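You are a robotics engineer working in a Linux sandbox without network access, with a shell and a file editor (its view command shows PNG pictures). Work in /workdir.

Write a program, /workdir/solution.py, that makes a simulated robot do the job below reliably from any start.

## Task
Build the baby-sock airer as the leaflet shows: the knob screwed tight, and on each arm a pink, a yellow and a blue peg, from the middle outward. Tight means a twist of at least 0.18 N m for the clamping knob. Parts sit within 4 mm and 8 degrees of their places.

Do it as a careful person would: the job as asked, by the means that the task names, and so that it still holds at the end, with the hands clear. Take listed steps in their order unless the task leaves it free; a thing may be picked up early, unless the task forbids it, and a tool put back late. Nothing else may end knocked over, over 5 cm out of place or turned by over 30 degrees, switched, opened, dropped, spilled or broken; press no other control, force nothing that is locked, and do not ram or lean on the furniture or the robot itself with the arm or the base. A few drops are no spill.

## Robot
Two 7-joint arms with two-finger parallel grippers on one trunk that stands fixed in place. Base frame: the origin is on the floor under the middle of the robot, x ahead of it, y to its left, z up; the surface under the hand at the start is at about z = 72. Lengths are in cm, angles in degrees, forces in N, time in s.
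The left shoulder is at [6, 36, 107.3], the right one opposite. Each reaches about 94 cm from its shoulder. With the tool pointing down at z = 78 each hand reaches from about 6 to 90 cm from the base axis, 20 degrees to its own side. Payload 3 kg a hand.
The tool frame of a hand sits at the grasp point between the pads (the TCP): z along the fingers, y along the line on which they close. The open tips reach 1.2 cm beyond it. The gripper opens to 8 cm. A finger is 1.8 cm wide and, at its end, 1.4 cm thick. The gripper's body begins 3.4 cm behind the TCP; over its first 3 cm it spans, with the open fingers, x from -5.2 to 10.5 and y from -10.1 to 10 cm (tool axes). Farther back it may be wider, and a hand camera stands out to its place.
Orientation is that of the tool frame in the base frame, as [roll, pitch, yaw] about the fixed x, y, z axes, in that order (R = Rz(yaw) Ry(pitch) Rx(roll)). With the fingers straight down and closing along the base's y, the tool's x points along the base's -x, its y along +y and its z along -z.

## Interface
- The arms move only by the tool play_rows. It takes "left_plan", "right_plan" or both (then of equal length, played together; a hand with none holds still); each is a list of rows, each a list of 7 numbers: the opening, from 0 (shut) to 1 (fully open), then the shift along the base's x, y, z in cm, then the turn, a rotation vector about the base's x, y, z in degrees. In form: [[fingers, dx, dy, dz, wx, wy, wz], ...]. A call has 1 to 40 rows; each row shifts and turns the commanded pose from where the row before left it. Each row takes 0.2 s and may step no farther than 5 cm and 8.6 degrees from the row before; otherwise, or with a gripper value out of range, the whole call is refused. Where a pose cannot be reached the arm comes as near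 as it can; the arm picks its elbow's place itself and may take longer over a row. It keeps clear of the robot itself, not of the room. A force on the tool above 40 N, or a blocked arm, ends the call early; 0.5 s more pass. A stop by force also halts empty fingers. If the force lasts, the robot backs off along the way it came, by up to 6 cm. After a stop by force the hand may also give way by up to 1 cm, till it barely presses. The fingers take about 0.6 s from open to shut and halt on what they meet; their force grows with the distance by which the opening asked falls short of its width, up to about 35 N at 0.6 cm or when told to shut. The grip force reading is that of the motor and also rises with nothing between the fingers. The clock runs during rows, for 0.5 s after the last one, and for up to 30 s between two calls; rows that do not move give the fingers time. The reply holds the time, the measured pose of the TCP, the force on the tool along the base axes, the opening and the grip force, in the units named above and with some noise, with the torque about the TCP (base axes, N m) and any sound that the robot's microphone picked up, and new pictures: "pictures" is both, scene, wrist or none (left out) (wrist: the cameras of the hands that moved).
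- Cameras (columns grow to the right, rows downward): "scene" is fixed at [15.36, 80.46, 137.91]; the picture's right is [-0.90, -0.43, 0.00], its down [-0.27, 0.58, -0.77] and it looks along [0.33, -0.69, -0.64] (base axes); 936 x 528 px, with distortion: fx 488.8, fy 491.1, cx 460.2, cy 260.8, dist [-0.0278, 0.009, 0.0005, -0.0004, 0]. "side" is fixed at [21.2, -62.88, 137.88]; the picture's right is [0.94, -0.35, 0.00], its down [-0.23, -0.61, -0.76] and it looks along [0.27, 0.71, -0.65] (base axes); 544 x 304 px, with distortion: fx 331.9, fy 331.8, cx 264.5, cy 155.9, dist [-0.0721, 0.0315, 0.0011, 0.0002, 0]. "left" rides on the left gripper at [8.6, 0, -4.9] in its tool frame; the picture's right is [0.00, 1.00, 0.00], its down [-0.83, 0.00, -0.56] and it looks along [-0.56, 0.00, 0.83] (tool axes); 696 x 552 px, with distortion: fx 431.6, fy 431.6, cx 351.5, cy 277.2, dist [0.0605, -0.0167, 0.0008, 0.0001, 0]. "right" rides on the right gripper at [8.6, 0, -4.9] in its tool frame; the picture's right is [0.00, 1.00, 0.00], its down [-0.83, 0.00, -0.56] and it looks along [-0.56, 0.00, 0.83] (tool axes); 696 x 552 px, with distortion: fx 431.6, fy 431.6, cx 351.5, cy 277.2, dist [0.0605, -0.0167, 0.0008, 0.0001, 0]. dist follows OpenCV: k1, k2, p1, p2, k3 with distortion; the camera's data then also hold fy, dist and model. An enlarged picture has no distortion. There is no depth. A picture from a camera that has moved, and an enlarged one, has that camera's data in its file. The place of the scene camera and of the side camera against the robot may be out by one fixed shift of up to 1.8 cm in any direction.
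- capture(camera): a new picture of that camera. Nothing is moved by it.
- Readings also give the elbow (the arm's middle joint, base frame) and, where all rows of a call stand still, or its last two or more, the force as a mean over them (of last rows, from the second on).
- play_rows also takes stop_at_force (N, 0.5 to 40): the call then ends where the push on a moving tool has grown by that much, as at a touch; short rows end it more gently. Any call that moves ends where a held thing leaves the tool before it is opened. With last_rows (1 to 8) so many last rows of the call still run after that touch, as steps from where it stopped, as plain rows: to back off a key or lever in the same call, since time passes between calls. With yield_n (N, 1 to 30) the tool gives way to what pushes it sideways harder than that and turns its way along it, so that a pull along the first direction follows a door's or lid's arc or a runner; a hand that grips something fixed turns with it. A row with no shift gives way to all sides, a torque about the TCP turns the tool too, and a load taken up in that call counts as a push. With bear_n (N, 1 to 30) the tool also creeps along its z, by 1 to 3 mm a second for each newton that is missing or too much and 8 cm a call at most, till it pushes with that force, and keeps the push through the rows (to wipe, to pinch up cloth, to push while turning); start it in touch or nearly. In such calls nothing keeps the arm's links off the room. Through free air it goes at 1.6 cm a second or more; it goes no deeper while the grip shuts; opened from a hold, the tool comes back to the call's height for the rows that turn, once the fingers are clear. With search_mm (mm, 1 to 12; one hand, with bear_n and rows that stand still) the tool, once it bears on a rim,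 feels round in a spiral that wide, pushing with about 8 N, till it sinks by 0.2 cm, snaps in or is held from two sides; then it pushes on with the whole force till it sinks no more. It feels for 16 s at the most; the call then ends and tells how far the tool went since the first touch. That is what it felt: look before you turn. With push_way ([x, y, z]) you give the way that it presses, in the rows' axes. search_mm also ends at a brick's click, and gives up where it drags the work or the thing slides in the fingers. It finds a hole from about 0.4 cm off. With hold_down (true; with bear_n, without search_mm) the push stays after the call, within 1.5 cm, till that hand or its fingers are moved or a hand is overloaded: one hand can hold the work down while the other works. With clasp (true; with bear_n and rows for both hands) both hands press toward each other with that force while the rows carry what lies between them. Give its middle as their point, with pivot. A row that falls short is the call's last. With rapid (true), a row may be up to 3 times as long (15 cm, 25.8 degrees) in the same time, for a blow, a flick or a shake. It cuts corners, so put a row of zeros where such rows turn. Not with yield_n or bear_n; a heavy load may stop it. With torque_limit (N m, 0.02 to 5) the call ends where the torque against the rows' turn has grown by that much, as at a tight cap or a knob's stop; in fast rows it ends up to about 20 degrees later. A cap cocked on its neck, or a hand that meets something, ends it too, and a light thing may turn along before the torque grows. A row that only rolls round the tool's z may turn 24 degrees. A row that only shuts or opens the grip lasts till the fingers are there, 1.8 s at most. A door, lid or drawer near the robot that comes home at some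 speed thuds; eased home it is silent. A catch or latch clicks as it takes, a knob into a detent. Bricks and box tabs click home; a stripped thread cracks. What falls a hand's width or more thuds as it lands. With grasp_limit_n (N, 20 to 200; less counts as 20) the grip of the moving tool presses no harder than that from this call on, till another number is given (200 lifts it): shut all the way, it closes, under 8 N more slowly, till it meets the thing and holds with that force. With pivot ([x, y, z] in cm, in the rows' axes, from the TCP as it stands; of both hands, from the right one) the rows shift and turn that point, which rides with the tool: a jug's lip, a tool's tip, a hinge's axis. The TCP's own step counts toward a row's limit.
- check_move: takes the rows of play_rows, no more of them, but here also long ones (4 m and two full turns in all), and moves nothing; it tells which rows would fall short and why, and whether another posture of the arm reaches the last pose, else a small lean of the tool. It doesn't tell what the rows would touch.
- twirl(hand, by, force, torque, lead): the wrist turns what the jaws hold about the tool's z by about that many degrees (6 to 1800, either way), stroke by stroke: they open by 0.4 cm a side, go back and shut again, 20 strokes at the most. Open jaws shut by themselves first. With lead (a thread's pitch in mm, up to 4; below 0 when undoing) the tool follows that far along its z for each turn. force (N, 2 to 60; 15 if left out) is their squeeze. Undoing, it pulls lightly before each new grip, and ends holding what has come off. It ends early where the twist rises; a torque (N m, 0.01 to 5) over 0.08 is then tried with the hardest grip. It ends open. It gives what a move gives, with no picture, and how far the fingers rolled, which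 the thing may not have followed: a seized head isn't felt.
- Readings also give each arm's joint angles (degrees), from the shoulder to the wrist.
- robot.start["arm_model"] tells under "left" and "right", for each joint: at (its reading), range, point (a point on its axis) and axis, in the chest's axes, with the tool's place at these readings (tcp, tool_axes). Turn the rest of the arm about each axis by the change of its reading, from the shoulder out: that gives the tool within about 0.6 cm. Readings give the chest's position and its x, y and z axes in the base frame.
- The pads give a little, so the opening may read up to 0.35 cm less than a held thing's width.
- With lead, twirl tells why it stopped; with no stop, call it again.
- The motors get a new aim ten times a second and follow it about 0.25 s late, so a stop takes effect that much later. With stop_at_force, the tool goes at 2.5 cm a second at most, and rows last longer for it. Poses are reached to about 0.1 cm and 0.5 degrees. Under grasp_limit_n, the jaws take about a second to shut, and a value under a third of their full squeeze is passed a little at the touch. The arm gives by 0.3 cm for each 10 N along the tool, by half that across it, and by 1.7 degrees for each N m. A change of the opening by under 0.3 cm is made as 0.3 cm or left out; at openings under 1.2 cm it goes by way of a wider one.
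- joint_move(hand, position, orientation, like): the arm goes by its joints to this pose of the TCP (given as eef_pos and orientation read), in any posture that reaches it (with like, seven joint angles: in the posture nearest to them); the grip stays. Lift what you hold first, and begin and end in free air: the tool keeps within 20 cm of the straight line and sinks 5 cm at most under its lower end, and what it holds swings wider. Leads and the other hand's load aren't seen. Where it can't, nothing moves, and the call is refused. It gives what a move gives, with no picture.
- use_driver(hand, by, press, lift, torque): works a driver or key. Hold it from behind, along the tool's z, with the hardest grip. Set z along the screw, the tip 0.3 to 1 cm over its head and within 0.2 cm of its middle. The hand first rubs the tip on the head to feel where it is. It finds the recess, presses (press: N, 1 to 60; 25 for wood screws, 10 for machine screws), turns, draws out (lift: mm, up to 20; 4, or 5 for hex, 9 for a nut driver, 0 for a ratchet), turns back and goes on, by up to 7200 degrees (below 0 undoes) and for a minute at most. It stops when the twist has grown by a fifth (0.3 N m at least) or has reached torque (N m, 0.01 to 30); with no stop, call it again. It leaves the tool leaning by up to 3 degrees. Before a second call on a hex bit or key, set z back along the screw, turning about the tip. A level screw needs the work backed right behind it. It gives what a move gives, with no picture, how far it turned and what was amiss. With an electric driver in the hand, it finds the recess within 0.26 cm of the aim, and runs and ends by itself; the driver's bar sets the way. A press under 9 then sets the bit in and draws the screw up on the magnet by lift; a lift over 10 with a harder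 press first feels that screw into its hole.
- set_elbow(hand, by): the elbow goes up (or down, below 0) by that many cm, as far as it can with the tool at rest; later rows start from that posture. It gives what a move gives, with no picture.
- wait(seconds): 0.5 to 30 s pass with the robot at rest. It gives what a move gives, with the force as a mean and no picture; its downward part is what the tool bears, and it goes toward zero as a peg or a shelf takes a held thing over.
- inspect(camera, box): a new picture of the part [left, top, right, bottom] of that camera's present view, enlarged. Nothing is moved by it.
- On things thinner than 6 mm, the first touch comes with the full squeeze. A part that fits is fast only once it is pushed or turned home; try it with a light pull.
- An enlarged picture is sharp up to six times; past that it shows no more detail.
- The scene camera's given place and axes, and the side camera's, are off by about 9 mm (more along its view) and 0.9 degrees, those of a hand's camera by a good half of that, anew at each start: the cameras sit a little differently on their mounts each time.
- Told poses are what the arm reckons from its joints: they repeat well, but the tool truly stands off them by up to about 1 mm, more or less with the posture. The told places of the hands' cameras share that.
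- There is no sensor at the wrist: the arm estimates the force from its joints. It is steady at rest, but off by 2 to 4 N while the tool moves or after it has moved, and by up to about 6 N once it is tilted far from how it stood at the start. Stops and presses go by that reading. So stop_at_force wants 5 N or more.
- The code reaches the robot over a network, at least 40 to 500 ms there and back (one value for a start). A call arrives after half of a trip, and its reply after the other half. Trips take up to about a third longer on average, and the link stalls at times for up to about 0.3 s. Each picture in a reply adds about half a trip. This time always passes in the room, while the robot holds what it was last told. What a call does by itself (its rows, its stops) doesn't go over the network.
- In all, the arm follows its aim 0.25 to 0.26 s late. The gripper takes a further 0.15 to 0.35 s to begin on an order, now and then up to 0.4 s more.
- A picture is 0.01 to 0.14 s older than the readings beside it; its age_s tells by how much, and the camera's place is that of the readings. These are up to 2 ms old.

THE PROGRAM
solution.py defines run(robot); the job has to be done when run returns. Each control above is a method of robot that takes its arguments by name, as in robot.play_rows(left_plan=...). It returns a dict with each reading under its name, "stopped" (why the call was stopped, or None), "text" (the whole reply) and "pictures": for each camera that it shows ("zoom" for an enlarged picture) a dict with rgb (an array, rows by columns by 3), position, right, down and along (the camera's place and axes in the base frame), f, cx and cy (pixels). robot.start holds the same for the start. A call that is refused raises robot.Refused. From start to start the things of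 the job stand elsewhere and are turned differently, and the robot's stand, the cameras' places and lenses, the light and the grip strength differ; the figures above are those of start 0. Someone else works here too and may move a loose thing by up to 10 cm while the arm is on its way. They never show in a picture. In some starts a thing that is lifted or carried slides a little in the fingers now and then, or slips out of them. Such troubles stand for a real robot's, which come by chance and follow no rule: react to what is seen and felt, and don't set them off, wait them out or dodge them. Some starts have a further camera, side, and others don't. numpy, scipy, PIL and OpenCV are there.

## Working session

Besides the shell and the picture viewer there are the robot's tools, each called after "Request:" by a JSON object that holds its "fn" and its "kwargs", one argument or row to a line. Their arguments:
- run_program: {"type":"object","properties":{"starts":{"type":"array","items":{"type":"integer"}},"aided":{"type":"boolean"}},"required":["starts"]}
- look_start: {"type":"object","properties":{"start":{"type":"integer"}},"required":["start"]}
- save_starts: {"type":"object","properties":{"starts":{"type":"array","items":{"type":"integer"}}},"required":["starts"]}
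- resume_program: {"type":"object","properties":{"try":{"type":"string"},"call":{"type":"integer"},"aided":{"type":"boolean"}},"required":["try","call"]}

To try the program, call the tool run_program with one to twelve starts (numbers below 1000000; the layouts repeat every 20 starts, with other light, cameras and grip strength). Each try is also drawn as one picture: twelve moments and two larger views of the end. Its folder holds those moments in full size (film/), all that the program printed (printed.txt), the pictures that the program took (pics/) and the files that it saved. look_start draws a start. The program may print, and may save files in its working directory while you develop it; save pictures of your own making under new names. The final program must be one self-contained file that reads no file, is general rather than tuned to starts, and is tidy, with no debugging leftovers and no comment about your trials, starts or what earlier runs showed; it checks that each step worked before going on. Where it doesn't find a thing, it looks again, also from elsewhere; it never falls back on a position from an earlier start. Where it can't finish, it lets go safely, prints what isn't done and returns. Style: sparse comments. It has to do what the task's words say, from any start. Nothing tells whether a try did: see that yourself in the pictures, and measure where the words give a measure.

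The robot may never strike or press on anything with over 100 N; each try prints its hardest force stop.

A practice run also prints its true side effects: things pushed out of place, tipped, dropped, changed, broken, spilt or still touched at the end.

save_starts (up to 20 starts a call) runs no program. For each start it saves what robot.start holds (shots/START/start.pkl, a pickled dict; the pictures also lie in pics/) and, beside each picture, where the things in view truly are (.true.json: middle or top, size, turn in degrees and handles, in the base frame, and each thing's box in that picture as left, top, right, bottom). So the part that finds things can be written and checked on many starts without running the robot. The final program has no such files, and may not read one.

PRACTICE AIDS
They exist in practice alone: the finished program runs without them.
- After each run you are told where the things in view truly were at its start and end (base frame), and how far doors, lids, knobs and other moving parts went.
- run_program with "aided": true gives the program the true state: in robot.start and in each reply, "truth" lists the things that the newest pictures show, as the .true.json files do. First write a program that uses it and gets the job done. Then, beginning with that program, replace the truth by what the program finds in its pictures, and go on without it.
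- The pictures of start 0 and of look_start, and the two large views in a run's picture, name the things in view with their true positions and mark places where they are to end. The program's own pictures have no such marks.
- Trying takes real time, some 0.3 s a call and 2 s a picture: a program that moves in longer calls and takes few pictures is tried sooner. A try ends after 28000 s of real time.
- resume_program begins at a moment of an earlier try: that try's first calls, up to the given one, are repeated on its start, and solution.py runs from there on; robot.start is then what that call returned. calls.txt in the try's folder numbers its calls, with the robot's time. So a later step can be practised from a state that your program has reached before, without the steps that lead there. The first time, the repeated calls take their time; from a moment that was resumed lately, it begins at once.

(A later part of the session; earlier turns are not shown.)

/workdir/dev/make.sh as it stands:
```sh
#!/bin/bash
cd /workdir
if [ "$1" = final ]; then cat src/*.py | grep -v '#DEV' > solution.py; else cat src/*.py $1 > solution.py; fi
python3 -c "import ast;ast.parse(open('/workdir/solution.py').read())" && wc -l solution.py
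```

```bash
cd /workdir && cat src/50_hand.py src/60_parts.py src/70_world.py
```

```text
# ------------------------------------------------------------------- hands

DOWN = np.diag([-1.0, 1.0, -1.0, 1.0])
CAMERA = shift(8.58, 0.0, -4.875) @ turn(y=-34.22) @ turn(z=90)
ROW_SHIFT, ROW_TURN = 4.8, 8.3


class Setback(Exception):
    """A step did not work and has to be tried again."""


def shell(x, y, z, spacing):
    axes = [np.linspace(a, b, int((b - a) / spacing) + 2) for a, b in (x, y, z)]
    points = np.array(list(itertools.product(*axes)))
    return points[((points == points.min(0)) | (points == points.max(0))).any(1)]


FINGER_POINTS = np.vstack([shell((-0.9, 0.9), (0, 1.45), (-0.6, 1.2), 0.5),
                           shell((-1.0, 1.0), (1.2, 2.1), (-1.5, -1.2), 0.8),
                           shell((-1.1, 1.1), (1.3, 2.65), (-3.4, -1.8), 0.8)])
BODY_POINTS = np.vstack([shell((-3.0, 3.0), (-10.1, 10.1), (-11, -3.4), 1.4),
                         shell((-5.2, -3.0), (-1.8, 1.8), (-8, -3.4), 1.4),
                         shell((3.0, 7.0), (-1, 1), (-9, -6.0), 1.4),
                         shell((6.8, 10.5), (-2.3, 2.3), (-7.5, -3.4), 1.4),
                         shell((-7, 7), (-7, 7), (-27, -12), 3.0)])


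def rows_between(start, goal, yaw=0.0, pace=ROW_SHIFT):
    """Poses, a row apart, that also turn by yaw about the vertical on the way."""
    unturned = nudge(goal, np.r_[0, 0, 0, 0, 0, -yaw])
    step = gap(start, unturned)
    count = int(max(norm(step[:3]) / pace, norm(step[3:] + yaw * EZ) / ROW_TURN) * 1.01) + 1
    return [nudge(nudge(start, step * s), np.r_[0, 0, 0, 0, 0, yaw * s])
            for s in np.arange(1, count + 1) / count]


class Hand:
    def __init__(self, robot, name):
        self.robot, self.name = robot, name
        self.side = 1 if name == "left" else -1
        self.arm = Kinematics(robot.start["arm_model"][name], shift(*robot.start["chest position"]))
        self.mount, self.wood = np.eye(4), None
        self.other = self.holds = None
        self.read(robot.start)
        self.aim, self.opening = self.pose, min(self.width, 8.0)

    def read(self, reply):
        def reading(key):
            return np.array(reply[f"{self.name}_{key}"], float)

        self.pose = shift(*reading("eef_pos"))
        self.pose[:3, :3] = Rotation.from_euler("xyz", reading("orientation"), degrees=True).as_matrix()
        self.joints, self.force = reading("joint angles"), reading("ft_force")
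        self.torque, self.width = reading("torque"), float(reading("gripper_width"))

    def call(self, control, **arguments):
        try:
            reply = getattr(self.robot, control)(**arguments)
        except self.robot.Refused as refusal:
            raise Setback(f"the robot refused a move ({refusal})") from refusal
        for hand in (self, self.other):
            hand.read(reply)
            lag = gap(hand.pose, hand.aim)
            if norm(lag[:3]) > 0.3 or norm(lag[3:]) > 1.2 or (reply["stopped"] and hand is self):
                hand.aim = hand.pose
        dev_call(self, control, arguments, reply)  #DEV
        return reply

    def plan(self, poses):
        rows = []
        for pose in poses:
            rows.append([self.opening / 8, *map(float, gap(self.aim, pose))])
            self.aim = pose
        return {f"{self.name}_plan": rows}

    def follow(self, poses, **options):
        """Play the poses as rows; returns why that was stopped, or None."""
        for first in range(0, len(poses), 40):
            stopped = self.call("play_rows", **self.plan(poses[first:first + 40]), **options)["stopped"]
            if stopped:
                return stopped
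        return None

    def route(self, goal, start=None):
        """A straight way to the goal that turns the way the wrist can."""
        start = self.aim if start is None else start
        joints = self.arm.inverse(goal)[0][0]
        poses = self.arm.forward(np.linspace(self.joints, joints, 9))[0]
        poses[0], poses[-1] = start, goal
        yaw = sum(gap(a, b)[5] for a, b in zip(poses, poses[1:]))
        return rows_between(start, goal, yaw if abs(yaw) > 90 else 0.0)

    def grip(self, opening):
        self.opening = float(np.clip(opening, 0, 8))
        self.follow([self.aim])

    def fingers(self, pose=None):
        pose = self.pose if pose is None else pose
        return [(FINGER, pose @ turn(z=a) @ shift(y=self.width / 2)) for a in (0, 180)]

    def look(self, points=None):
        """A picture from this hand, enlarged to frame the points."""
        lens = self.robot.start["pictures"][self.name]
        size = np.array(lens["rgb"].shape[1::-1])
        share = 1.0
        if points is not None:
            local = apply(inv(self.pose @ CAMERA @ self.mount), points)
            uv = local[:, :2] / np.maximum(local[:, 2:], 1) * lens["f"] + (lens["cx"], lens["cy"])
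            low, high = np.clip(uv.min(0) - 30, 0, size), np.clip(uv.max(0) + 30, 0, size)
            share = max(0.3, *((high - low) / size))
        if share < 0.85:
            corner = np.clip((low + high - size * share) / 2, 0, size * (1 - share))
            box = [int(v) for v in (*corner, *(corner + size * share))]
            picture = self.robot.inspect(camera=self.name, box=box)["pictures"]["zoom"]
        else:
            picture = self.robot.capture(camera=self.name)["pictures"][self.name]
        view = View(picture, self.mount)
        self.pose = view.told @ inv(CAMERA)
        view.hand, view.width, view.fingers = self, self.width, self.fingers()
        dev_look(self, view, picture)  #DEV
        return view

    def viewpoint(self, target, distance, yaw=0.0, lean=30.0):
        """The tool pose from which the camera faces the target."""
        camera = turn(z=yaw) @ turn(y=lean) @ DOWN @ CAMERA
        camera[:3, 3] = target - distance * unit(camera[:3, 2] - 0.1 * camera[:3, 1])
        return camera @ inv(CAMERA)


# ------------------------------------------------------------------- parts

class Kind:
    """What is known of a sort of part.

    sites: where the fingers can take it, as (point, width, how far beyond the
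    TCP the point lies, [(bearing of the closing line, cost)]).
    heights: how high it stands over the table while it is upright.
    """

    def __init__(self, name, shape, colour, period, heights, sites=()):
        self.name, self.shape, self.colour = name, shape, colour
        self.period, self.heights, self.sites = period, heights, sites

    def yaws(self):
        size = (self.shape.high - self.shape.low)[:2].max()
        return np.arange(0, self.period, min(15, 80 / size)) if self.period else [0.0]

    def grasps(self, leans):
        for point, width, depth, bearings in self.sites:
            for (bearing, cost), flip, lean in itertools.product(bearings, (0, 180), leans):
                pose = shift(*point) @ turn(z=bearing + flip) @ turn(y=lean) @ DOWN @ shift(z=-depth)
                yield pose, width, cost


class Part:
    """A thing on the table; its pose is kept relative to what carries it."""

    def __init__(self, kind, pose):
        self.kind, self.shape, self.name = kind, kind.shape, kind.name
        self.carrier, self.local = None, pose
        self.seated = self.lost = False

    @property
    def pose(self):
        return self.carrier.pose @ self.local if self.carrier else self.local

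    @pose.setter
    def pose(self, pose):
        self.local = inv(self.carrier.pose) @ pose if self.carrier else pose

    @property
    def middle(self):
        return apply(self.pose, self.shape.middle)

    def attach(self, carrier):
        pose = self.pose
        self.carrier = carrier
        self.pose = pose


ANY_WAY = [(b, 0) for b in range(0, 180, 30)]
SQUARE = [(0, 0), (90, 0)]
PEG_SITES = [((0, 0, 0.72), 2.2, 0.8, [(0, 0), (30, 1), (-30, 1), (50, 2), (-50, 2)])]
KINDS = {kind.name: kind for kind in [
    Kind("foot", FOOT, "green", 90, (0,)),
    Kind("dish", DISH, "white", 0, (TRAY_FLOOR,), [((0, 0, 0.75), 5.4, 0.97, ANY_WAY)]),
    Kind("hub", HUB, "green", 90, (TRAY_FLOOR,), [((0, 0, 1.5), 5.9, 0.55, SQUARE)]),
    Kind("knob", KNOB, "green", 0, (TRAY_FLOOR,), [((0, 0, 1.35), 3.0, 0.55, ANY_WAY)]),
    Kind("arm", ARM, "white", 360, (RAIL_TOP,), [((5.35, 0, 0.55), 2.8, 0.5, [(0, 0)])]),
    *[Kind(f"{colour} peg", PEG, colour, 0, (RACK_TOP,), PEG_SITES) for colour in SLOTS],
    Kind("mast", MAST, "metal", 90, (TRAY_FLOOR,), [((0, 0, 13.75), 1.4, 0.3, SQUARE)]),
]}
NEEDED = {name: 4 if kind.shape in (ARM, PEG) else 1 for name, kind in KINDS.items()}


# ------------------------------------------------------------- the table top

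class Table:
    """Where everything is, and what the pictures say about it."""

    def __init__(self):
        self.height = 72.0
        self.parts = []
        self.rack = None

    def named(self, name):
        return [part for part in self.parts if part.name == name]

    def solids(self, without=()):
        found = [(p.shape, p.pose) for p in self.parts if p not in without and not p.lost]
        return found if self.rack is None else found + [(RACK, self.rack)]

    def screens(self, view, shape, pose, without=()):
        """What may stand between the camera and this shape."""
        middle, eye = apply(pose, shape.middle), view.pose[:3, 3]
        reach = norm(shape.high - shape.low) / 2
        sight = np.linspace(middle, eye, 20)
        near = []
        for other, where in self.solids(without):
            local = apply(inv(where), sight)
            if norm(local - np.clip(local, other.low, other.high), axis=1).min() < reach + 1:
                near.append((other, where))
        return view.fingers + near

    def clearance(self, points, without=()):
        least = points[:, 2].min() - self.height
        for shape, pose in self.solids(without):
            local = apply(inv(pose), points)
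            local = local[((local > shape.low - 3) & (local < shape.high + 3)).all(1)]
            if len(local):
                least = min(least, shape.distance(local).min())
        return least

    def refit(self, view, part, sigma, reach, pose=None):
        pose = part.pose if pose is None else pose
        result = fit(view, part.shape, pose, sigma, reach, self.screens(view, part.shape, pose, [part]))
        dev_fit(view, part.name, part.shape, pose, result, self.screens(view, part.shape, pose, [part]))  #DEV
        return result

    def colour_share(self, view, kind, pose, screens, mask=None):
        if kind.colour not in PALETTE:
            return 1.0
        mask = colour_mask(view, kind.colour, view.hand.wood) if mask is None else mask
        inner = np.array(list(itertools.product(*np.linspace(kind.shape.low, kind.shape.high, 15).T)))
        inner = apply(pose, inner[kind.shape.distance(inner) < -0.2])
        uv = view.project(inner)
        uv = uv[view.inside(uv) & view.unhidden(inner, screens)].round().astype(int)
        return mask[uv[:, 1], uv[:, 0]].mean() if len(uv) else 0.0

    def anchors(self, view, kind, height, mask):
        """Groups of table points near which a part of this kind may lie."""
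        size = np.sort(kind.shape.high - kind.shape.low)
        scale = view.f / (view.pose[2, 3] - height)
        mask = cv2.morphologyEx(np.uint8(mask), cv2.MORPH_OPEN, np.ones((3, 3), np.uint8))
        for outline in cv2.findContours(mask, cv2.RETR_EXTERNAL, cv2.CHAIN_APPROX_SIMPLE)[0]:
            if cv2.contourArea(outline) < 0.05 * size[0] * size[1] * scale ** 2:
                continue
            flat = np.float32([view.at_height(uv, height)[:2] for uv in cv2.convexHull(outline)[:, 0]])
            centre, sides, _ = cv2.minAreaRect(flat)
            if max(sides) < 0.45 * (size[1] if kind.shape is PEG else size[2]) and kind.shape is not MAST:
                continue
            points = [centre]
            if max(sides) > size[2] + 4 or kind.shape is MAST:
                grid = itertools.product(*(np.arange(max(a, -90), min(b, 90) + 2, 4.0)
                                           for a, b in zip(flat.min(0), flat.max(0))))
                points = [p for p in grid if cv2.pointPolygonTest(flat, tuple(map(float, p)), True) > -1]
            points = [p for p in points if 22 < p[0] < 76 and abs(p[1]) < 80]
            if points and (len(points) < 40 or kind.shape is MAST):
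                yield points

    def detect(self, view, kind):
        """Upright parts of this kind in the view that are not yet known."""
        shape, found = kind.shape, []
        mask = colour_mask(view, kind.colour, view.hand.wood)
        for level in kind.heights:
            z = self.height + level
            lid = [(RACK_LID, shift(50, 0, z))] if shape is PEG else []
            seen_at = z + {PEG: 1.0, MAST: 0.0}.get(shape, shape.middle[2])
            for points in self.anchors(view, kind, seen_at, mask):
                points = [p for p in points if not self.taken(kind, np.r_[p, z + shape.middle[2]])]
                poses = [shift(*p, z) @ turn(z=yaw) @ shift(*-shape.middle[:2])
                         for p in points for yaw in kind.yaws()]
                fits = []
                for pose in sweep(view, shape, poses, 0.9 if shape is PEG else 2.3, view.fingers + lid, 3):
                    screens = lid + view.fingers if lid else self.screens(view, shape, pose)
                    result = fit(view, shape, pose, (0.5, 0.5, 0.2, 0.7, 0.7, 5 if kind.period else 0.01), 0.5, screens)
                    if result.share > 0.6 and result.count > ENOUGH[shape] * len(shape.points):
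                        if self.colour_share(view, kind, result.pose, screens, mask) > 0.6:
                            fits.append(result)
                            dev_fit(view, "detect " + kind.name, shape, pose, result, screens)  #DEV
                found += fits
        return sorted(found, key=lambda result: -result.share)

    def taken(self, kind, middle):
        return any(norm(part.middle - middle) < (part.shape.high - part.shape.low)[:2].min() / 2 + 0.4
                   for part in self.parts if not part.lost)

    def take_stock(self, view, names=KINDS):
        for name in names:
            if len(self.named(name)) < NEEDED[name]:
                kind = KINDS[name]
                for result in self.detect(view, kind):
                    part = Part(kind, result.pose)
                    if len(self.named(name)) < NEEDED[name] and not self.taken(kind, part.middle):
                        self.parts.append(part)

    def missing(self):
        return [name for name, count in NEEDED.items() if len(self.named(name)) < count]

    def find_rack(self, view):
        """Fit the rack round the pegs; they hang square to it."""
        pegs = [p for p in self.parts if p.shape is PEG and not p.carrier and not p.lost]
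        if len(pegs) < 6:
            return
        flat = np.float32([p.pose[:2, 3] for p in pegs])
        centre, sides, angle = cv2.minAreaRect(flat)
        pose = shift(*centre, self.height) @ turn(z=wrap(angle + 90 * (sides[0] > sides[1]), 180))
        screens = view.fingers + [(PEG, p.pose) for p in pegs]
        for guess in sweep(view, RACK, [pose], 4.5, screens, 1):
            result = fit(view, RACK, guess, (0.5, 0.5, 0.2, 0.2, 0.2, 3), 0.5, screens)
            dev_fit(view, "rack", RACK, guess, result, screens)  #DEV
            if result.share > 0.6:
                self.rack = shift(*result.pose[:2, 3], self.height) @ turn(z=yaw_of(result.pose))
                for peg in pegs:
                    peg.pose = shift(*peg.pose[:3, 3]) @ turn(z=yaw_of(self.rack) + 90)


RACK_LID = Shape([Block(300, (-0.8, 0), edges="")], 1)
ENOUGH = {FOOT: 0.4, DISH: 0.4, HUB: 0.25, KNOB: 0.35, ARM: 0.2, PEG: 0.07, MAST: 0.15}
```

```bash
cd /workdir && cat src/80_build.py dev/lib.py /tmp/t.py
```

```text
# ---------------------------------------------------------------- building

class Joint:
    """How a part goes onto its support.

    seats: its possible final poses on the support. marks: heights over the seat
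    at which it enters something, the first being where it first may touch.
    tip: the point of the part that has to be aimed.
    """

    def __init__(self, support, seats, marks, tip=(0, 0, 0), sight=0.8):
        self.support, self.seats, self.marks = support, seats, marks
        self.tip, self.sight = np.array(tip, float), sight


def turned(pose, count):
    return [pose @ turn(z=a) for a in np.arange(count) * 360 / count]


def level(pose):
    return shift(*pose[:3, 3]) @ turn(z=yaw_of(pose))


class Builder:
    def __init__(self, robot):
        self.hands = self.left, self.right = Hand(robot, "left"), Hand(robot, "right")
        self.left.other, self.right.other = self.right, self.left
        self.table = Table()

    # -- moving about

    def move_both(self, goals):
        routes = [hand.route(goal) for hand, goal in zip(self.hands, goals)]
        count = max(map(len, routes)) + 1
        for first in range(0, count, 40):
            plans = {}
            for hand, route in zip(self.hands, routes):
                plans.update(hand.plan((route + [route[-1]] * count)[first:min(first + 40, count)]))
            if self.left.call("play_rows", **plans)["stopped"]:
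                raise Setback("a hand was stopped on its way")

    def room_for(self, pose, opening, without=(), touching=()):
        """The least spare room of the fingers and of the hand's body at this pose."""
        finger = FINGER_POINTS + EY * opening / 2
        fingers = apply(pose, np.vstack([finger, finger * [1, -1, 1]]))
        return min(self.table.clearance(fingers, [*without, *touching]),
                   self.table.clearance(apply(pose, BODY_POINTS), without) - 0.4)

    def is_free(self, hand, poses, margin):
        held = [hand.holds] if hand.holds else []
        for pose in poses:
            if self.room_for(pose, max(hand.width, hand.opening), held) < margin:
                return False
            for part in held:
                if self.table.clearance(apply(pose @ part.local, part.shape.points[::3]), held) < margin:
                    return False
        return True

    def way_to(self, hand, goal, start):
        """Up, across and down, no higher than the things between demand."""
        base = max(start[2, 3], goal[2, 3])
        for z in np.arange(base, max(base, self.table.height + 42) + 1, 2.0):
            over_start, over_goal = shift(z=z - start[2, 3]) @ start, shift(z=z - goal[2, 3]) @ goal
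            across = hand.route(over_goal, over_start)
            between = [nudge(a, gap(a, b) / 2) for a, b in zip([over_start] + across, across)]
            if self.is_free(hand, across + between, 2.0):
                break
        up = rows_between(start, over_start) if z > start[2, 3] + 0.01 else []
        down = rows_between(over_goal, goal, pace=3.0) if z > goal[2, 3] + 0.01 else []
        return up + across + down

    def go(self, hand, goal, first=(), last=()):
        """Travel to the goal, after the poses first and before the poses last."""
        self.make_way(hand, goal)
        way = self.way_to(hand, goal, first[-1] if len(first) else hand.aim)
        way = [*first, *way, *last]
        before = way[-2] if len(way) > 1 else hand.aim
        way.insert(-1, nudge(before, gap(before, way[-1]) * 0.8))
        stopped = hand.follow(way)
        self.check_hold(hand)
        miss = gap(hand.pose, way[-1])
        if stopped or norm(miss[:3]) > 0.6 or norm(miss[3:]) > 2.5:
            raise Setback(f"the {hand.name} hand did not get there ({stopped or 'out of reach'})")

    def parking(self, hand):
        return shift(42, 50 * hand.side, self.table.height + 36) @ DOWN

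    def make_way(self, hand, goal):
        other = hand.other
        if (goal[1, 3] - other.pose[1, 3]) * hand.side < 42 and other.pose[1, 3] * other.side < 49:
            other.follow(self.way_to(other, self.parking(other), other.aim))

    def check_hold(self, hand):
        part = hand.holds
        if part and abs(hand.width - part.width) > 0.6:
            part.attach(None)
            part.lost, hand.holds = True, None
            raise Setback(f"the {part.name} left the fingers")

    # -- looking

    def calibrate(self, hand, views, parts):
        """Find how the camera sits on the hand, from its fingers and from parts seen in all views."""
        mount, table = hand.mount, self.table
        pairs = [(view, marks, ()) for view in views for marks in FINGER_MARKS]
        pairs += [(view, p.shape, table.screens(view, p.shape, p.pose, [p])) for view in views for p in parts]
        first = 7 + 7 * len(views)
        poses = [level(p.pose) for p in parts]
        for pose, part in zip(poses, parts):
            pose[2, 3] = table.height + part.kind.heights[0]

        def placed(x):
            return [shift(z=x[6]) @ nudge(pose, step) for pose, step in zip(poses, x[first:].reshape(-1, 6))]

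        def locate(x):
            seat, errors = nudge(mount, x[:6]), x[7:first].reshape(-1, 7)
            local = [inv(CAMERA @ seat) @ shift(y=side * (view.width / 2 + error[6]))
                     for view, error in zip(views, errors) for side in (1, -1)]
            cameras = [inv(nudge(view.told @ seat, error)) for view, error in zip(views, errors)]
            return local + [camera @ pose for camera in cameras for pose in placed(x)]

        sigma = [0.5, 0.5, 0.7, 0.4, 0.4, 0.4, 0.1] + ([0.04] * 6 + [0.01]) * len(views)
        sigma += [0.4, 0.4, 0.03, 0.1, 0.1, 1] * len(parts)
        x, _, hits = solve(pairs, locate, sigma, 0.8 if parts else 0.5)
        hand.mount = nudge(mount, x[:6])
        for view in views:
            view.pose = view.told @ hand.mount
        for part, pose in zip(parts, placed(x)):
            part.pose = pose
        log("calibrate", hand.name, gap(np.eye(4), hand.mount), x[6:7], np.array([h.mean() if len(h) else 0 for h in hits]))  #DEV
        return table.height + x[6]

    def find_fingers(self, hand, view):
        """A first guess at the camera's seat, from where the fingers show."""
        field = edge_directions(view, 3.0)
        steps = np.arange(-1.2, 1.21, 0.08)
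        offsets = np.float32(list(itertools.product(steps, steps, np.arange(-2.1, 2.11, 0.15))))
        scores = np.zeros(len(offsets))
        for marks, side in zip(FINGER_MARKS, (1, -1)):
            local = inv(CAMERA) @ shift(y=side * view.width / 2)
            points = np.float32(apply(local, marks.points[::3]))
            along = view.pixels(points + 0.01 * marks.along[::3] @ local[:3, :3].T) - view.pixels(points)
            ny, nx = unit(along).T * [[-1], [1]]
            values = cv2.remap(field, np.float32(view.pixels(points - offsets[:, None])), None, cv2.INTER_NEAREST)
            scores += values.reshape(len(offsets), -1) @ np.c_[nx * nx - ny * ny, 2 * nx * ny].ravel()
        hand.mount = shift(*offsets[scores.argmax()])
        self.calibrate(hand, [view], [])

    def survey(self):
        table = self.table
        views = {hand: [] for hand in self.hands}
        self.move_both([hand.viewpoint(np.array([48, y, table.height]), 53, lean=29)
                        for hand, y in zip(self.hands, (30, -20))])
        for hand in self.hands:
            view = hand.look()
            hand.wood = wood_tone(view)[0]
            self.find_fingers(hand, view)
            table.take_stock(view, [name for name in KINDS if name != "mast"])
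            views[hand].append(view)
        marks = {self.left: table.named("dish") + table.named("hub"), self.right: table.named("arm")}
        for yaw, opening in ((65, 3.0), (-50, 7.0)):
            self.left.opening = self.right.opening = opening
            self.move_both([hand.viewpoint(np.mean([p.middle for p in marks[hand]], axis=0), distance, yaw, 10)
                            for hand, distance in zip(self.hands, (41, 34))])
            for hand in self.hands:
                views[hand].append(hand.look())
        table.height = np.mean([self.calibrate(hand, views[hand], marks[hand] + table.named("foot"))
                                for hand in self.hands])
        table.parts = [p for p in table.parts if p.shape is not PEG]
        for view in views[self.right] + views[self.left][::-1]:
            table.take_stock(view, [name for name in KINDS if name != "mast" or view.hand is self.left])
        table.find_rack(views[self.right][0])
        for p in table.parts: log("part", p.name, p.middle, round(yaw_of(p.pose), 1), round(tilt_of(p.pose), 1))  #DEV
        if table.missing() or table.rack is None:
            raise Setback("not found: " + ", ".join(table.missing() or ["rack"]))

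    # -- taking and placing

    def choose(self, parts, joint):
        """The easiest hand, part, grasp and seat for this joint."""
        options = []
        for hand in self.hands:
            ways = []
            for part in parts:
                leans = (0,) if part.shape in (KNOB, DISH) else (0, 12, -12, 22, -22)
                for (grasp, width, cost), seat in itertools.product(part.kind.grasps(leans), joint.seats):
                    ends = part.pose @ grasp, joint.support.pose @ seat @ grasp
                    cost += sum(tilt_of(end @ DOWN) for end in ends) / 20
                    cost += 1.0 * (part.shape is ARM and grasp[0, 0] > 0)
                    ways.append((cost, part, grasp, width, seat, ends))
            goals = [shift(z=z) @ end for *_, ends in ways for end in ends for z in (0, 7)]
            joints, awkward = hand.arm.inverse(goals)
            wrist = joints[::2, 6].reshape(-1, 2)
            travel = (np.abs(wrist[:, 0] - hand.joints[6]) + np.abs(wrist[:, 1] - wrist[:, 0])) / 200
            idle = 1.5 * (hand is not self.busy)
            for way, extra in zip(ways, awkward.reshape(-1, 2, 2).max(2).sum(1) + travel + idle):
                options.append((way[0] + extra, hand, *way[1:]))
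        options.sort(key=lambda option: option[0])
        for cost, hand, part, grasp, width, seat, ends in options:
            if not np.isfinite(cost):
                break
            for back in (0, 0.12, 0.25):
                lift = shift(z=back)
                if (self.room_for(lift @ ends[0], min(8, width + 1.3), touching=[part]) > 0.12
                        and self.room_for(lift @ ends[1], width + 0.8, [part]) > 0.12):
                    log("choose", part.name, hand.name, round(cost, 2), "lean", round(tilt_of(ends[0] @ DOWN)), "yaw", round(yaw_of(grasp)), "back", back)  #DEV
                    return hand, part, inv(part.pose) @ lift @ ends[0], width, seat
        raise Setback(f"no hand can take the {parts[0].name} to its place")

    def take(self, hand, part, grasp, width):
        table = self.table
        hand.opening = min(8.0, width + 1.3)
        hover = shift(z=7 if part.shape in (DISH, MAST) else 4)
        for _ in range(3):
            self.go(hand, hover @ part.pose @ grasp)
            corners = part.shape.corners if part.shape is not PEG else np.maximum(part.shape.corners * 2, [-9, -9, 0])
            view = hand.look(apply(part.pose, corners))
            sigma = (0.3, 0.3, 0.03, 0.05, 0.05, 0.01) if part.shape is PEG else (0.3, 0.3, 0.1, 0.7, 0.7, 2 if part.kind.period else 0.01)
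            result = table.refit(view, part, sigma, 0.5)
            if result.share < 0.55:
                part.lost = True
                raise Setback(f"the {part.name} is not where it was")
            moved = norm(apply(result.pose, part.shape.middle) - part.middle)
            part.pose = result.pose
            if moved < 0.5:
                break
        goal = part.pose @ grasp
        near = shift(z=hover[2, 3] - 2) @ goal
        stopped = hand.follow(rows_between(hand.aim, near, pace=0.5) + rows_between(near, goal, pace=0.5), stop_at_force=8)
        miss = gap(hand.pose, goal)
        log("  grasp miss", miss)  #DEV
        if norm(miss[:3]) > 0.35:
            hand.follow(rows_between(hand.aim, hover @ goal, pace=2))
            raise Setback(f"the fingers did not get round the {part.name} ({stopped})")
        hand.grip(0)
        if abs(hand.width + 0.15 - width) > 0.35:
            hand.grip(width + 1.3)
            hand.follow(rows_between(hand.aim, hover @ goal, pace=2))
            part.lost = True
            raise Setback(f"the fingers missed the {part.name}")
        part.attach(hand)
        part.local = shift(y=-apply(part.local, part.kind.sites[0][0])[1]) @ part.local
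        hand.holds, part.width = part, hand.width

    def sight(self, hand, joint, seat):
        """Measure the held part and its support in one picture."""
        part, support, table = hand.holds, joint.support, self.table
        target = apply(support.pose @ seat, joint.tip) + EZ * joint.marks[0]
        view = hand.look(np.vstack([apply(part.pose, part.shape.corners), target + 3 * np.vstack([np.eye(3), -np.eye(3)])]))
        held = table.refit(view, part, (0.05, 0.05, 0.03, 1, 1, 1 if part.kind.period or part.shape is PEG else 0.01), 0.3)
        if held.share < 0.55:
            raise Setback(f"the {part.name} has moved in the fingers")
        part.pose = held.pose
        base = table.refit(view, support, (0.2, 0.2, 0.07, 0.5, 0.5, 1), 0.5)
        if base.share < 0.5:
            raise Setback(f"the {support.name} is not where it was")
        support.pose = base.pose

    def aim_at(self, hand, joint, seat, height):
        """The step of the tool that brings the part to this height over its seat."""
        goal = joint.support.pose @ seat @ shift(z=height)
        return gap(hand.pose, goal @ inv(hand.holds.local))

    def tip_error(self, hand, joint, seat):
        return apply(inv(joint.support.pose @ seat) @ hand.holds.pose, joint.tip) - joint.tip

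    def lower(self, hand, joint, seat, end, force=5):
        """Lower the part along the joint's axis, slowly where it enters something."""
        height = self.tip_error(hand, joint, seat)[2]
        poses = []
        while height > end:
            slow = [mark + 0.25 for mark in (*joint.marks, 0) if height > mark - 0.25]
            height = max(end, height - 0.5, min(height - 0.15, max(slow, default=height)))
            poses.append(nudge(hand.aim, self.aim_at(hand, joint, seat, height)))
        hand.follow(poses or [hand.aim], stop_at_force=force)
        self.check_hold(hand)
        log("  lower", self.tip_error(hand, joint, seat), hand.force)  #DEV
        return self.tip_error(hand, joint, seat)[2]

    def bring(self, hand, joint, seat):
        part = hand.holds
        draw = {PEG: 6.5, MAST: 3.0}.get(part.shape, 2.0)
        first = [shift(z=z) @ hand.aim for z in (0.3, *np.arange(1.0, draw + 1, 1.3))]
        over = joint.support.pose @ seat @ shift(z=joint.marks[0] + joint.sight) @ inv(part.local)
        self.go(hand, shift(z=1.5) @ over, first, [over])

    def line_up(self, hand, joint, seat):
        self.sight(hand, joint, seat)
        for height in (0.55, 0.42, 0.3):
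            goal = nudge(hand.aim, self.aim_at(hand, joint, seat, joint.marks[0] + height))
            hand.follow(rows_between(hand.aim, goal, pace=1.5))
            self.check_hold(hand)
            log("  line up", self.tip_error(hand, joint, seat))  #DEV
            if norm(self.tip_error(hand, joint, seat)[:2]) < 0.045:
                break

    def insert(self, hand, joint, seat):
        part = hand.holds
        end = 0.05 if part.shape is PEG else -0.15
        for _ in range(3):
            self.line_up(hand, joint, seat)
            for force in (5, 7):
                if self.lower(hand, joint, seat, end, force) < 0.25:
                    return
            up = nudge(hand.aim, self.aim_at(hand, joint, seat, joint.marks[0] + joint.sight))
            hand.follow(rows_between(hand.aim, up, pace=1.0))
        raise Setback(f"the {part.name} does not go in")

    def release(self, hand, joint, seat):
        part = hand.holds
        part.attach(joint.support)
        part.local, part.seated, hand.holds = seat, True, None
        hand.grip(part.width + 0.95)
        rise = 7 if part.shape in (DISH, MAST, HUB) else 4
        hand.follow([shift(z=z) @ hand.aim for z in (0.6, 2, rise - 0.5, rise)])
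        view = hand.look(apply(part.pose, part.shape.corners))
        result = self.table.refit(view, part, (0.1, 0.1, 0.1, 2, 2, 2 if part.kind.period else 0.01), 0.5)
        log("  seated", gap(seat, inv(joint.support.pose) @ result.pose), round(result.share, 2))  #DEV
        if result.share > 0.5 and part.shape is not PEG:
            part.pose = result.pose

    def screw(self, hand, joint, seat):
        self.line_up(hand, joint, seat)
        self.lower(hand, joint, seat, 0, 6)
        for i in range(4):
            reply = hand.call("twirl", hand=hand.name, by=720, force=30, torque=0.25, lead=2.0)
            log(reply["text"][:0], self.tip_error(hand, joint, seat))  #DEV
            self.table.refit(hand.look(), self.table.named("arm")[0], (0.2, 0.2, 0.2, 2, 2, 3), 0.5)  #DEV
            if reply["stopped"]:
                break

    def mount(self, name, joint):
        log("=====", name)  #DEV
        parts = [p for p in self.table.named(name) if not p.seated]
        hand, part, grasp, width, seat = self.choose(parts[:1], joint)
        self.busy = hand
        self.make_way(hand, joint.support.pose @ seat)
        self.take(hand, part, grasp, width)
        self.bring(hand, joint, seat)
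        (self.screw if part.shape is KNOB else self.insert)(hand, joint, seat)
        self.release(hand, joint, seat)
        return part

    def build(self):
        self.busy = self.left
        self.survey()
        foot = self.table.named("foot")[0]
        self.mount("dish", Joint(foot, turned(shift(z=FOOT_TOP), 8), [SOCKET_TOP - FOOT_TOP], sight=9))
        mast = self.mount("mast", Joint(foot, turned(shift(z=SOCKET_FLOOR), 4), [SOCKET_TOP - SOCKET_FLOOR]))
        hub = self.mount("hub", Joint(mast, turned(shift(z=COLLAR_TOP), 4),
                                      [STUD_TOP - COLLAR_TOP, SPIGOT_TOP - COLLAR_TOP], sight=3))
        arms = [self.mount("arm", Joint(hub, [seat @ shift(x=MORTISE)], [2.0], (0, 0, -2), sight=1.5))
                for seat in turned(shift(z=HUB_TOP), 4)]
        clamp = COLLAR_TOP + HUB_TOP + ARM_TOP
        self.mount("knob", Joint(mast, turned(shift(z=clamp), 6), [STUD_TOP - clamp], sight=3))
        for arm, seat in zip(arms, turned(shift(z=HUB_TOP), 4)):
            arm.local = seat @ shift(x=MORTISE) @ turn(z=yaw_of(inv(seat) @ arm.local))
        for colour, x in SLOTS.items():
            for arm in arms:
                self.mount(f"{colour} peg", Joint(arm, turned(shift(x, 0, ARM_TOP), 2), [5.8, 1.12], (0, 0, -5.8)))


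def run(robot):
    builder = Builder(robot)
    try:
        builder.build()
    except Setback as why:
        print("Not finished:", why)
        log("Not finished:", why)  #DEV
    dev_end(builder)  #DEV
import glob, pickle, sys, time
for f in sorted(glob.glob('/workdir/src/*.py')): exec(compile(open(f).read(), f, 'exec'))
np.set_printoptions(precision=3,suppress=True,linewidth=200)
def draw(view, items, screens=(), k=1):
    im = cv2.resize(view.rgb, None, fx=k, fy=k, interpolation=cv2.INTER_CUBIC)
    for shape, pose in items:
        local = inv(view.pose)@pose
        t = Trace(view, shape, local, [s for s in screens if s[1] is not pose]); t.measure(0.08); h=t.hits(local)
        for uv,ok in zip(t.uv,h): cv2.circle(im, tuple(np.round(((uv+.5)*k-.5)*16).astype(int)), 20, (0,0,255) if ok else (255,0,0), -1, cv2.LINE_AA, 4)
    return im
def sheet(ims, cols, w=620, out='/tmp/m.png'):
    h=int(w*ims[0].shape[0]/ims[0].shape[1]); ims=[cv2.resize(i,(w,h),interpolation=cv2.INTER_AREA) for i in ims]
    while len(ims)%cols: ims.append(ims[0]*0)
    cv2.imwrite(out,np.vstack([np.hstack(ims[i:i+cols]) for i in range(0,len(ims),cols)])[:,:,::-1])
DEV['on']=False
exec(open('/workdir/dev/lib.py').read())
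A=[]
for i in range(20):
    s=pickle.load(open(f'shots/{i}/start.pkl','rb'))
    class R: start=s
    for h in ('left','right'): A.append(gap(CAMERA,inv(Hand(R,h).pose)@View(s['pictures'][h]).told))
print(np.mean(A,0),np.std(A,0))
_f=dev_fit; dev_fit=lambda *a:0
for st in (0,4,18,39):
    class R: start=pickle.load(open(f'shots/{st%20}/start.pkl','rb'))
    b=Builder(R); cnt={'left':0,'right':0}; t0=time.time()
    def look(self,points=None):
        d=pickle.load(open(f'runs/005_start{st}/s{cnt[self.name]}{self.name[0]}.pkl','rb')); cnt[self.name]+=1
        self.read(d['state']); view=View(d['pic'],self.mount); self.pose=view.told@inv(CAMERA)
        view.hand, view.width, view.fingers = self, self.width, self.fingers(); return view
    Hand.look=look; b.move_both=lambda g:0
    log=lambda *a: print(*a) if a[0]!='part' or st==4 else 0
    try: b.survey()
    except Setback as e: print(e)
    print(st,time.time()-t0,b.table.height)
b.busy=b.left
for n in ('dish','mast','hub','arm','pink peg'):
  t0=time.time(); b.choose(b.table.named(n)[:1],Joint(b.table.named('foot')[0], turned(shift(z=1.6 if n in('dish','mast') else 16), 4), [3])); print(time.time()-t0)
```

```bash
cd /workdir && dev/make.sh && nproc && free -g
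```

```text
1261 solution.py
2
               total        used        free      shared  buff/cache   available
Mem:               3           0           3           0           0           3
Swap:              0           0           0
```

Request:
{"fn": "run_program", "kwargs": {
  "starts": [0,18,39,2],
  "aided": true
}}

```text
start 0: the program ran to its end; ended at 59 s after 25 calls; force stops 0; side effects: none; picture: runs/006_start0/film.png
truly, at the start (base frame, cm): weighted airer foot middle [46.9, 9.1, 74.3], turned -20.0 degrees; drip dish middle [46.3, 44.0, 73.4], turned -88.0 degrees; square mast middle [32.8, 31.6, 80.8], turned -88.0 degrees; square hub middle [33.9, 49.4, 73.6], turned 83.0 degrees; airer arm middle [50.3, -11.7, 74.4], turned -4.0 degrees; pink hanging peg middle [32.7, -17.5, 76.4], turned -94.0 degrees; yellow hanging peg middle [38.5, -13.9, 76.4], turned -94.0 degrees; blue hanging peg middle [33.2, -9.5, 76.4], turned -94.0 degrees; airer arm middle [49.9, -17.6, 74.4], turned -4.0 degrees; pink hanging peg middle [31.9, -29.5, 76.4], turned -94.0 degrees; yellow hanging peg middle [37.8, -25.9, 76.4], turned -94.0 degrees; blue hanging peg middle [32.4, -21.5, 76.4], turned -94.0 degrees; airer arm middle [49.5, -23.6, 74.4], turned -4.0 degrees; pink hanging peg middle [38.3, -17.9, 76.4], turned -94.0 degrees; yellow hanging peg middle [32.9, -13.5, 76.4], turned -94.0 degrees; blue hanging peg middle [38.8, -9.9, 76.4], turned -94.0 degrees
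truly, at the end (base frame, cm): weighted airer foot middle [46.9, 9.1, 74.3], turned -20.0 degrees; drip dish middle [47.0, 9.1, 74.5], turned -108.0 degrees; square mast middle [32.8, 31.6, 80.8], turned -88.0 degrees; square hub middle [33.9, 49.4, 73.6], turned 83.0 degrees; airer arm middle [50.3, -11.7, 74.4], turned -4.0 degrees; pink hanging peg middle [32.7, -17.5, 76.4], turned -94.0 degrees; yellow hanging peg middle [38.5, -13.9, 76.4], turned -94.0 degrees; blue hanging peg middle [33.2, -9.5, 76.4], turned -94.0 degrees; airer arm middle [49.9, -17.6, 74.4], turned -4.0 degrees; pink hanging peg middle [31.9, -29.5, 76.4], turned -94.0 degrees; yellow hanging peg middle [37.8, -25.9, 76.4], turned -94.0 degrees; blue hanging peg middle [32.4, -21.5, 76.4], turned -94.0 degrees; airer arm middle [49.5, -23.6, 74.4], turned -4.0 degrees; pink hanging peg middle [38.3, -17.9, 76.4], turned -94.0 degrees; yellow hanging peg middle [32.9, -13.5, 76.4], turned -94.0 degrees; blue hanging peg middle [38.8, -9.9, 76.4], turned -94.0 degrees
Not finished: the mast is not where it was
real time 108

start 18: the program ran to its end; ended at 23 s after 9 calls; force stops 0; side effects: none; picture: runs/006_start18/film.png
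truly, at the start (base frame, cm): weighted airer foot middle [55.4, 25.8, 74.3], turned -34.0 degrees; drip dish middle [57.0, 55.1, 73.4], turned -92.0 degrees; square mast middle [42.8, 43.5, 80.8], turned -92.0 degrees; square hub middle [42.8, 59.3, 73.6], turned -3.0 degrees; airer arm middle [58.8, -0.1, 74.4], turned 4.0 degrees; pink hanging peg middle [42.1, -8.2, 76.4], turned -86.0 degrees; yellow hanging peg middle [47.5, -3.8, 76.4], turned -86.0 degrees; blue hanging peg middle [41.6, -0.2, 76.4], turned -86.0 degrees; airer arm middle [59.2, -6.1, 74.4], turned 4.0 degrees; pink hanging peg middle [42.9, -20.2, 76.4], turned -86.0 degrees; yellow hanging peg middle [48.2, -15.8, 76.4], turned -86.0 degrees; blue hanging peg middle [42.4, -12.2, 76.4], turned -86.0 degrees; airer arm middle [59.6, -12.1, 74.4], turned 4.0 degrees; pink hanging peg middle [47.7, -7.8, 76.4], turned -86.0 degrees; yellow hanging peg middle [41.9, -4.2, 76.4], turned -86.0 degrees; blue hanging peg middle [47.2, 0.2, 76.4], turned -86.0 degrees
truly, at the end (base frame, cm): weighted airer foot middle [55.4, 25.8, 74.3], turned -34.0 degrees; drip dish middle [57.0, 55.1, 73.4], turned -92.0 degrees; square mast middle [42.8, 43.5, 80.8], turned -92.0 degrees; square hub middle [42.8, 59.3, 73.6], turned -3.0 degrees; airer arm middle [58.8, -0.1, 74.4], turned 4.0 degrees; pink hanging peg middle [42.1, -8.2, 76.4], turned -86.0 degrees; yellow hanging peg middle [47.5, -3.8, 76.4], turned -86.0 degrees; blue hanging peg middle [41.6, -0.2, 76.4], turned -86.0 degrees; airer arm middle [59.2, -6.1, 74.4], turned 4.0 degrees; pink hanging peg middle [42.9, -20.2, 76.4], turned -86.0 degrees; yellow hanging peg middle [48.2, -15.8, 76.4], turned -86.0 degrees; blue hanging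 peg middle [42.4, -12.2, 76.4], turned -86.0 degrees; airer arm middle [59.6, -12.1, 74.4], turned 4.0 degrees; pink hanging peg middle [47.7, -7.8, 76.4], turned -86.0 degrees; yellow hanging peg middle [41.9, -4.2, 76.4], turned -86.0 degrees; blue hanging peg middle [47.2, 0.2, 76.4], turned -86.0 degrees
Not finished: not found: yellow peg
real time 57

start 39: the program ran to its end; ended at 25 s after 9 calls; force stops 0; side effects: none; picture: runs/006_start39/film.png
truly, at the start (base frame, cm): weighted airer foot middle [41.2, -2.9, 74.3], turned 26.0 degrees; drip dish middle [46.9, 34.8, 73.4], turned -90.0 degrees; square mast middle [33.0, 22.8, 80.8], turned -90.0 degrees; square hub middle [31.6, 37.0, 73.6], turned 66.0 degrees; airer arm middle [47.7, -21.7, 74.4], turned 6.0 degrees; pink hanging peg middle [31.4, -30.5, 76.4], turned -84.0 degrees; yellow hanging peg middle [36.6, -25.9, 76.4], turned -84.0 degrees; blue hanging peg middle [30.6, -22.6, 76.4], turned -84.0 degrees; airer arm middle [48.4, -27.6, 74.4], turned 6.0 degrees; pink hanging peg middle [32.8, -42.4, 76.4], turned -84.0 degrees; yellow hanging peg middle [37.9, -37.9, 76.4], turned -84.0 degrees; blue hanging peg middle [31.9, -34.5, 76.4], turned -84.0 degrees; airer arm middle [49.0, -33.6, 74.4], turned 6.0 degrees; pink hanging peg middle [37.0, -29.9, 76.4], turned -84.0 degrees; yellow hanging peg middle [31.0, -26.5, 76.4], turned -84.0 degrees; blue hanging peg middle [36.1, -22.0, 76.4], turned -84.0 degrees
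truly, at the end (base frame, cm): weighted airer foot middle [41.2, -2.9, 74.3], turned 26.0 degrees; drip dish middle [46.9, 34.8, 73.4], turned -90.0 degrees; square mast middle [33.0, 22.8, 80.8], turned -90.0 degrees; square hub middle [31.6, 37.0, 73.6], turned 66.0 degrees; airer arm middle [47.7, -21.7, 74.4], turned 6.0 degrees; pink hanging peg middle [31.4, -30.5, 76.4], turned -84.0 degrees; yellow hanging peg middle [36.6, -25.9, 76.4], turned -84.0 degrees; blue hanging peg middle [30.6, -22.6, 76.4], turned -84.0 degrees; airer arm middle [48.4, -27.6, 74.4], turned 6.0 degrees; pink hanging peg middle [32.8, -42.4, 76.4], turned -84.0 degrees; yellow hanging peg middle [37.9, -37.9, 76.4], turned -84.0 degrees; blue hanging peg middle [31.9, -34.5, 76.4], turned -84.0 degrees; airer arm middle [49.0, -33.6, 74.4], turned 6.0 degrees; pink hanging peg middle [37.0, -29.9, 76.4], turned -84.0 degrees; yellow hanging peg middle [31.0, -26.5, 76.4], turned -84.0 degrees; blue hanging peg middle [36.1, -22.0, 76.4], turned -84.0 degrees
Not finished: not found: yellow peg
real time 60

start 2: the program ran to its end; ended at 37 s after 12 calls; force stops 0; side effects: none; picture: runs/006_start2/film.png
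truly, at the start (base frame, cm): weighted airer foot middle [45.8, -2.9, 74.3], turned 129.0 degrees; drip dish middle [46.3, 36.5, 73.4], turned -84.0 degrees; square mast middle [33.7, 23.1, 80.8], turned -84.0 degrees; square hub middle [32.3, 35.5, 73.6], turned -84.0 degrees; airer arm middle [49.5, -22.9, 74.4], turned -2.0 degrees; pink hanging peg middle [32.1, -29.3, 76.4], turned -92.0 degrees; yellow hanging peg middle [37.8, -25.5, 76.4], turned -92.0 degrees; blue hanging peg middle [32.4, -21.3, 76.4], turned -92.0 degrees; airer arm middle [49.3, -28.9, 74.4], turned -2.0 degrees; pink hanging peg middle [31.6, -41.3, 76.4], turned -92.0 degrees; yellow hanging peg middle [37.4, -37.5, 76.4], turned -92.0 degrees; blue hanging peg middle [31.9, -33.3, 76.4], turned -92.0 degrees; airer arm middle [49.0, -34.9, 74.4], turned -2.0 degrees; pink hanging peg middle [37.7, -29.5, 76.4], turned -92.0 degrees; yellow hanging peg middle [32.2, -25.3, 76.4], turned -92.0 degrees; blue hanging peg middle [38.0, -21.5, 76.4], turned -92.0 degrees
truly, at the end (base frame, cm): weighted airer foot middle [45.8, -2.9, 74.3], turned 129.0 degrees; drip dish middle [46.3, 36.5, 73.4], turned -84.0 degrees; square mast middle [33.7, 23.1, 80.8], turned -84.0 degrees; square hub middle [32.3, 35.5, 73.6], turned -84.0 degrees; airer arm middle [49.5, -22.9, 74.4], turned -2.0 degrees; pink hanging peg middle [32.1, -29.3, 76.4], turned -92.0 degrees; yellow hanging peg middle [37.8, -25.5, 76.4], turned -92.0 degrees; blue hanging peg middle [32.4, -21.3, 76.4], turned -92.0 degrees; airer arm middle [49.3, -28.9, 74.4], turned -2.0 degrees; pink hanging peg middle [31.6, -41.3, 76.4], turned -92.0 degrees; yellow hanging peg middle [37.4, -37.5, 76.4], turned -92.0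 degrees; blue hanging peg middle [31.9, -33.3, 76.4], turned -92.0 degrees; airer arm middle [49.0, -34.9, 74.4], turned -2.0 degrees; pink hanging peg middle [37.7, -29.5, 76.4], turned -92.0 degrees; yellow hanging peg middle [32.2, -25.3, 76.4], turned -92.0 degrees; blue hanging peg middle [38.0, -21.5, 76.4], turned -92.0 degrees
Not finished: the dish is not where it was
real time 72
```

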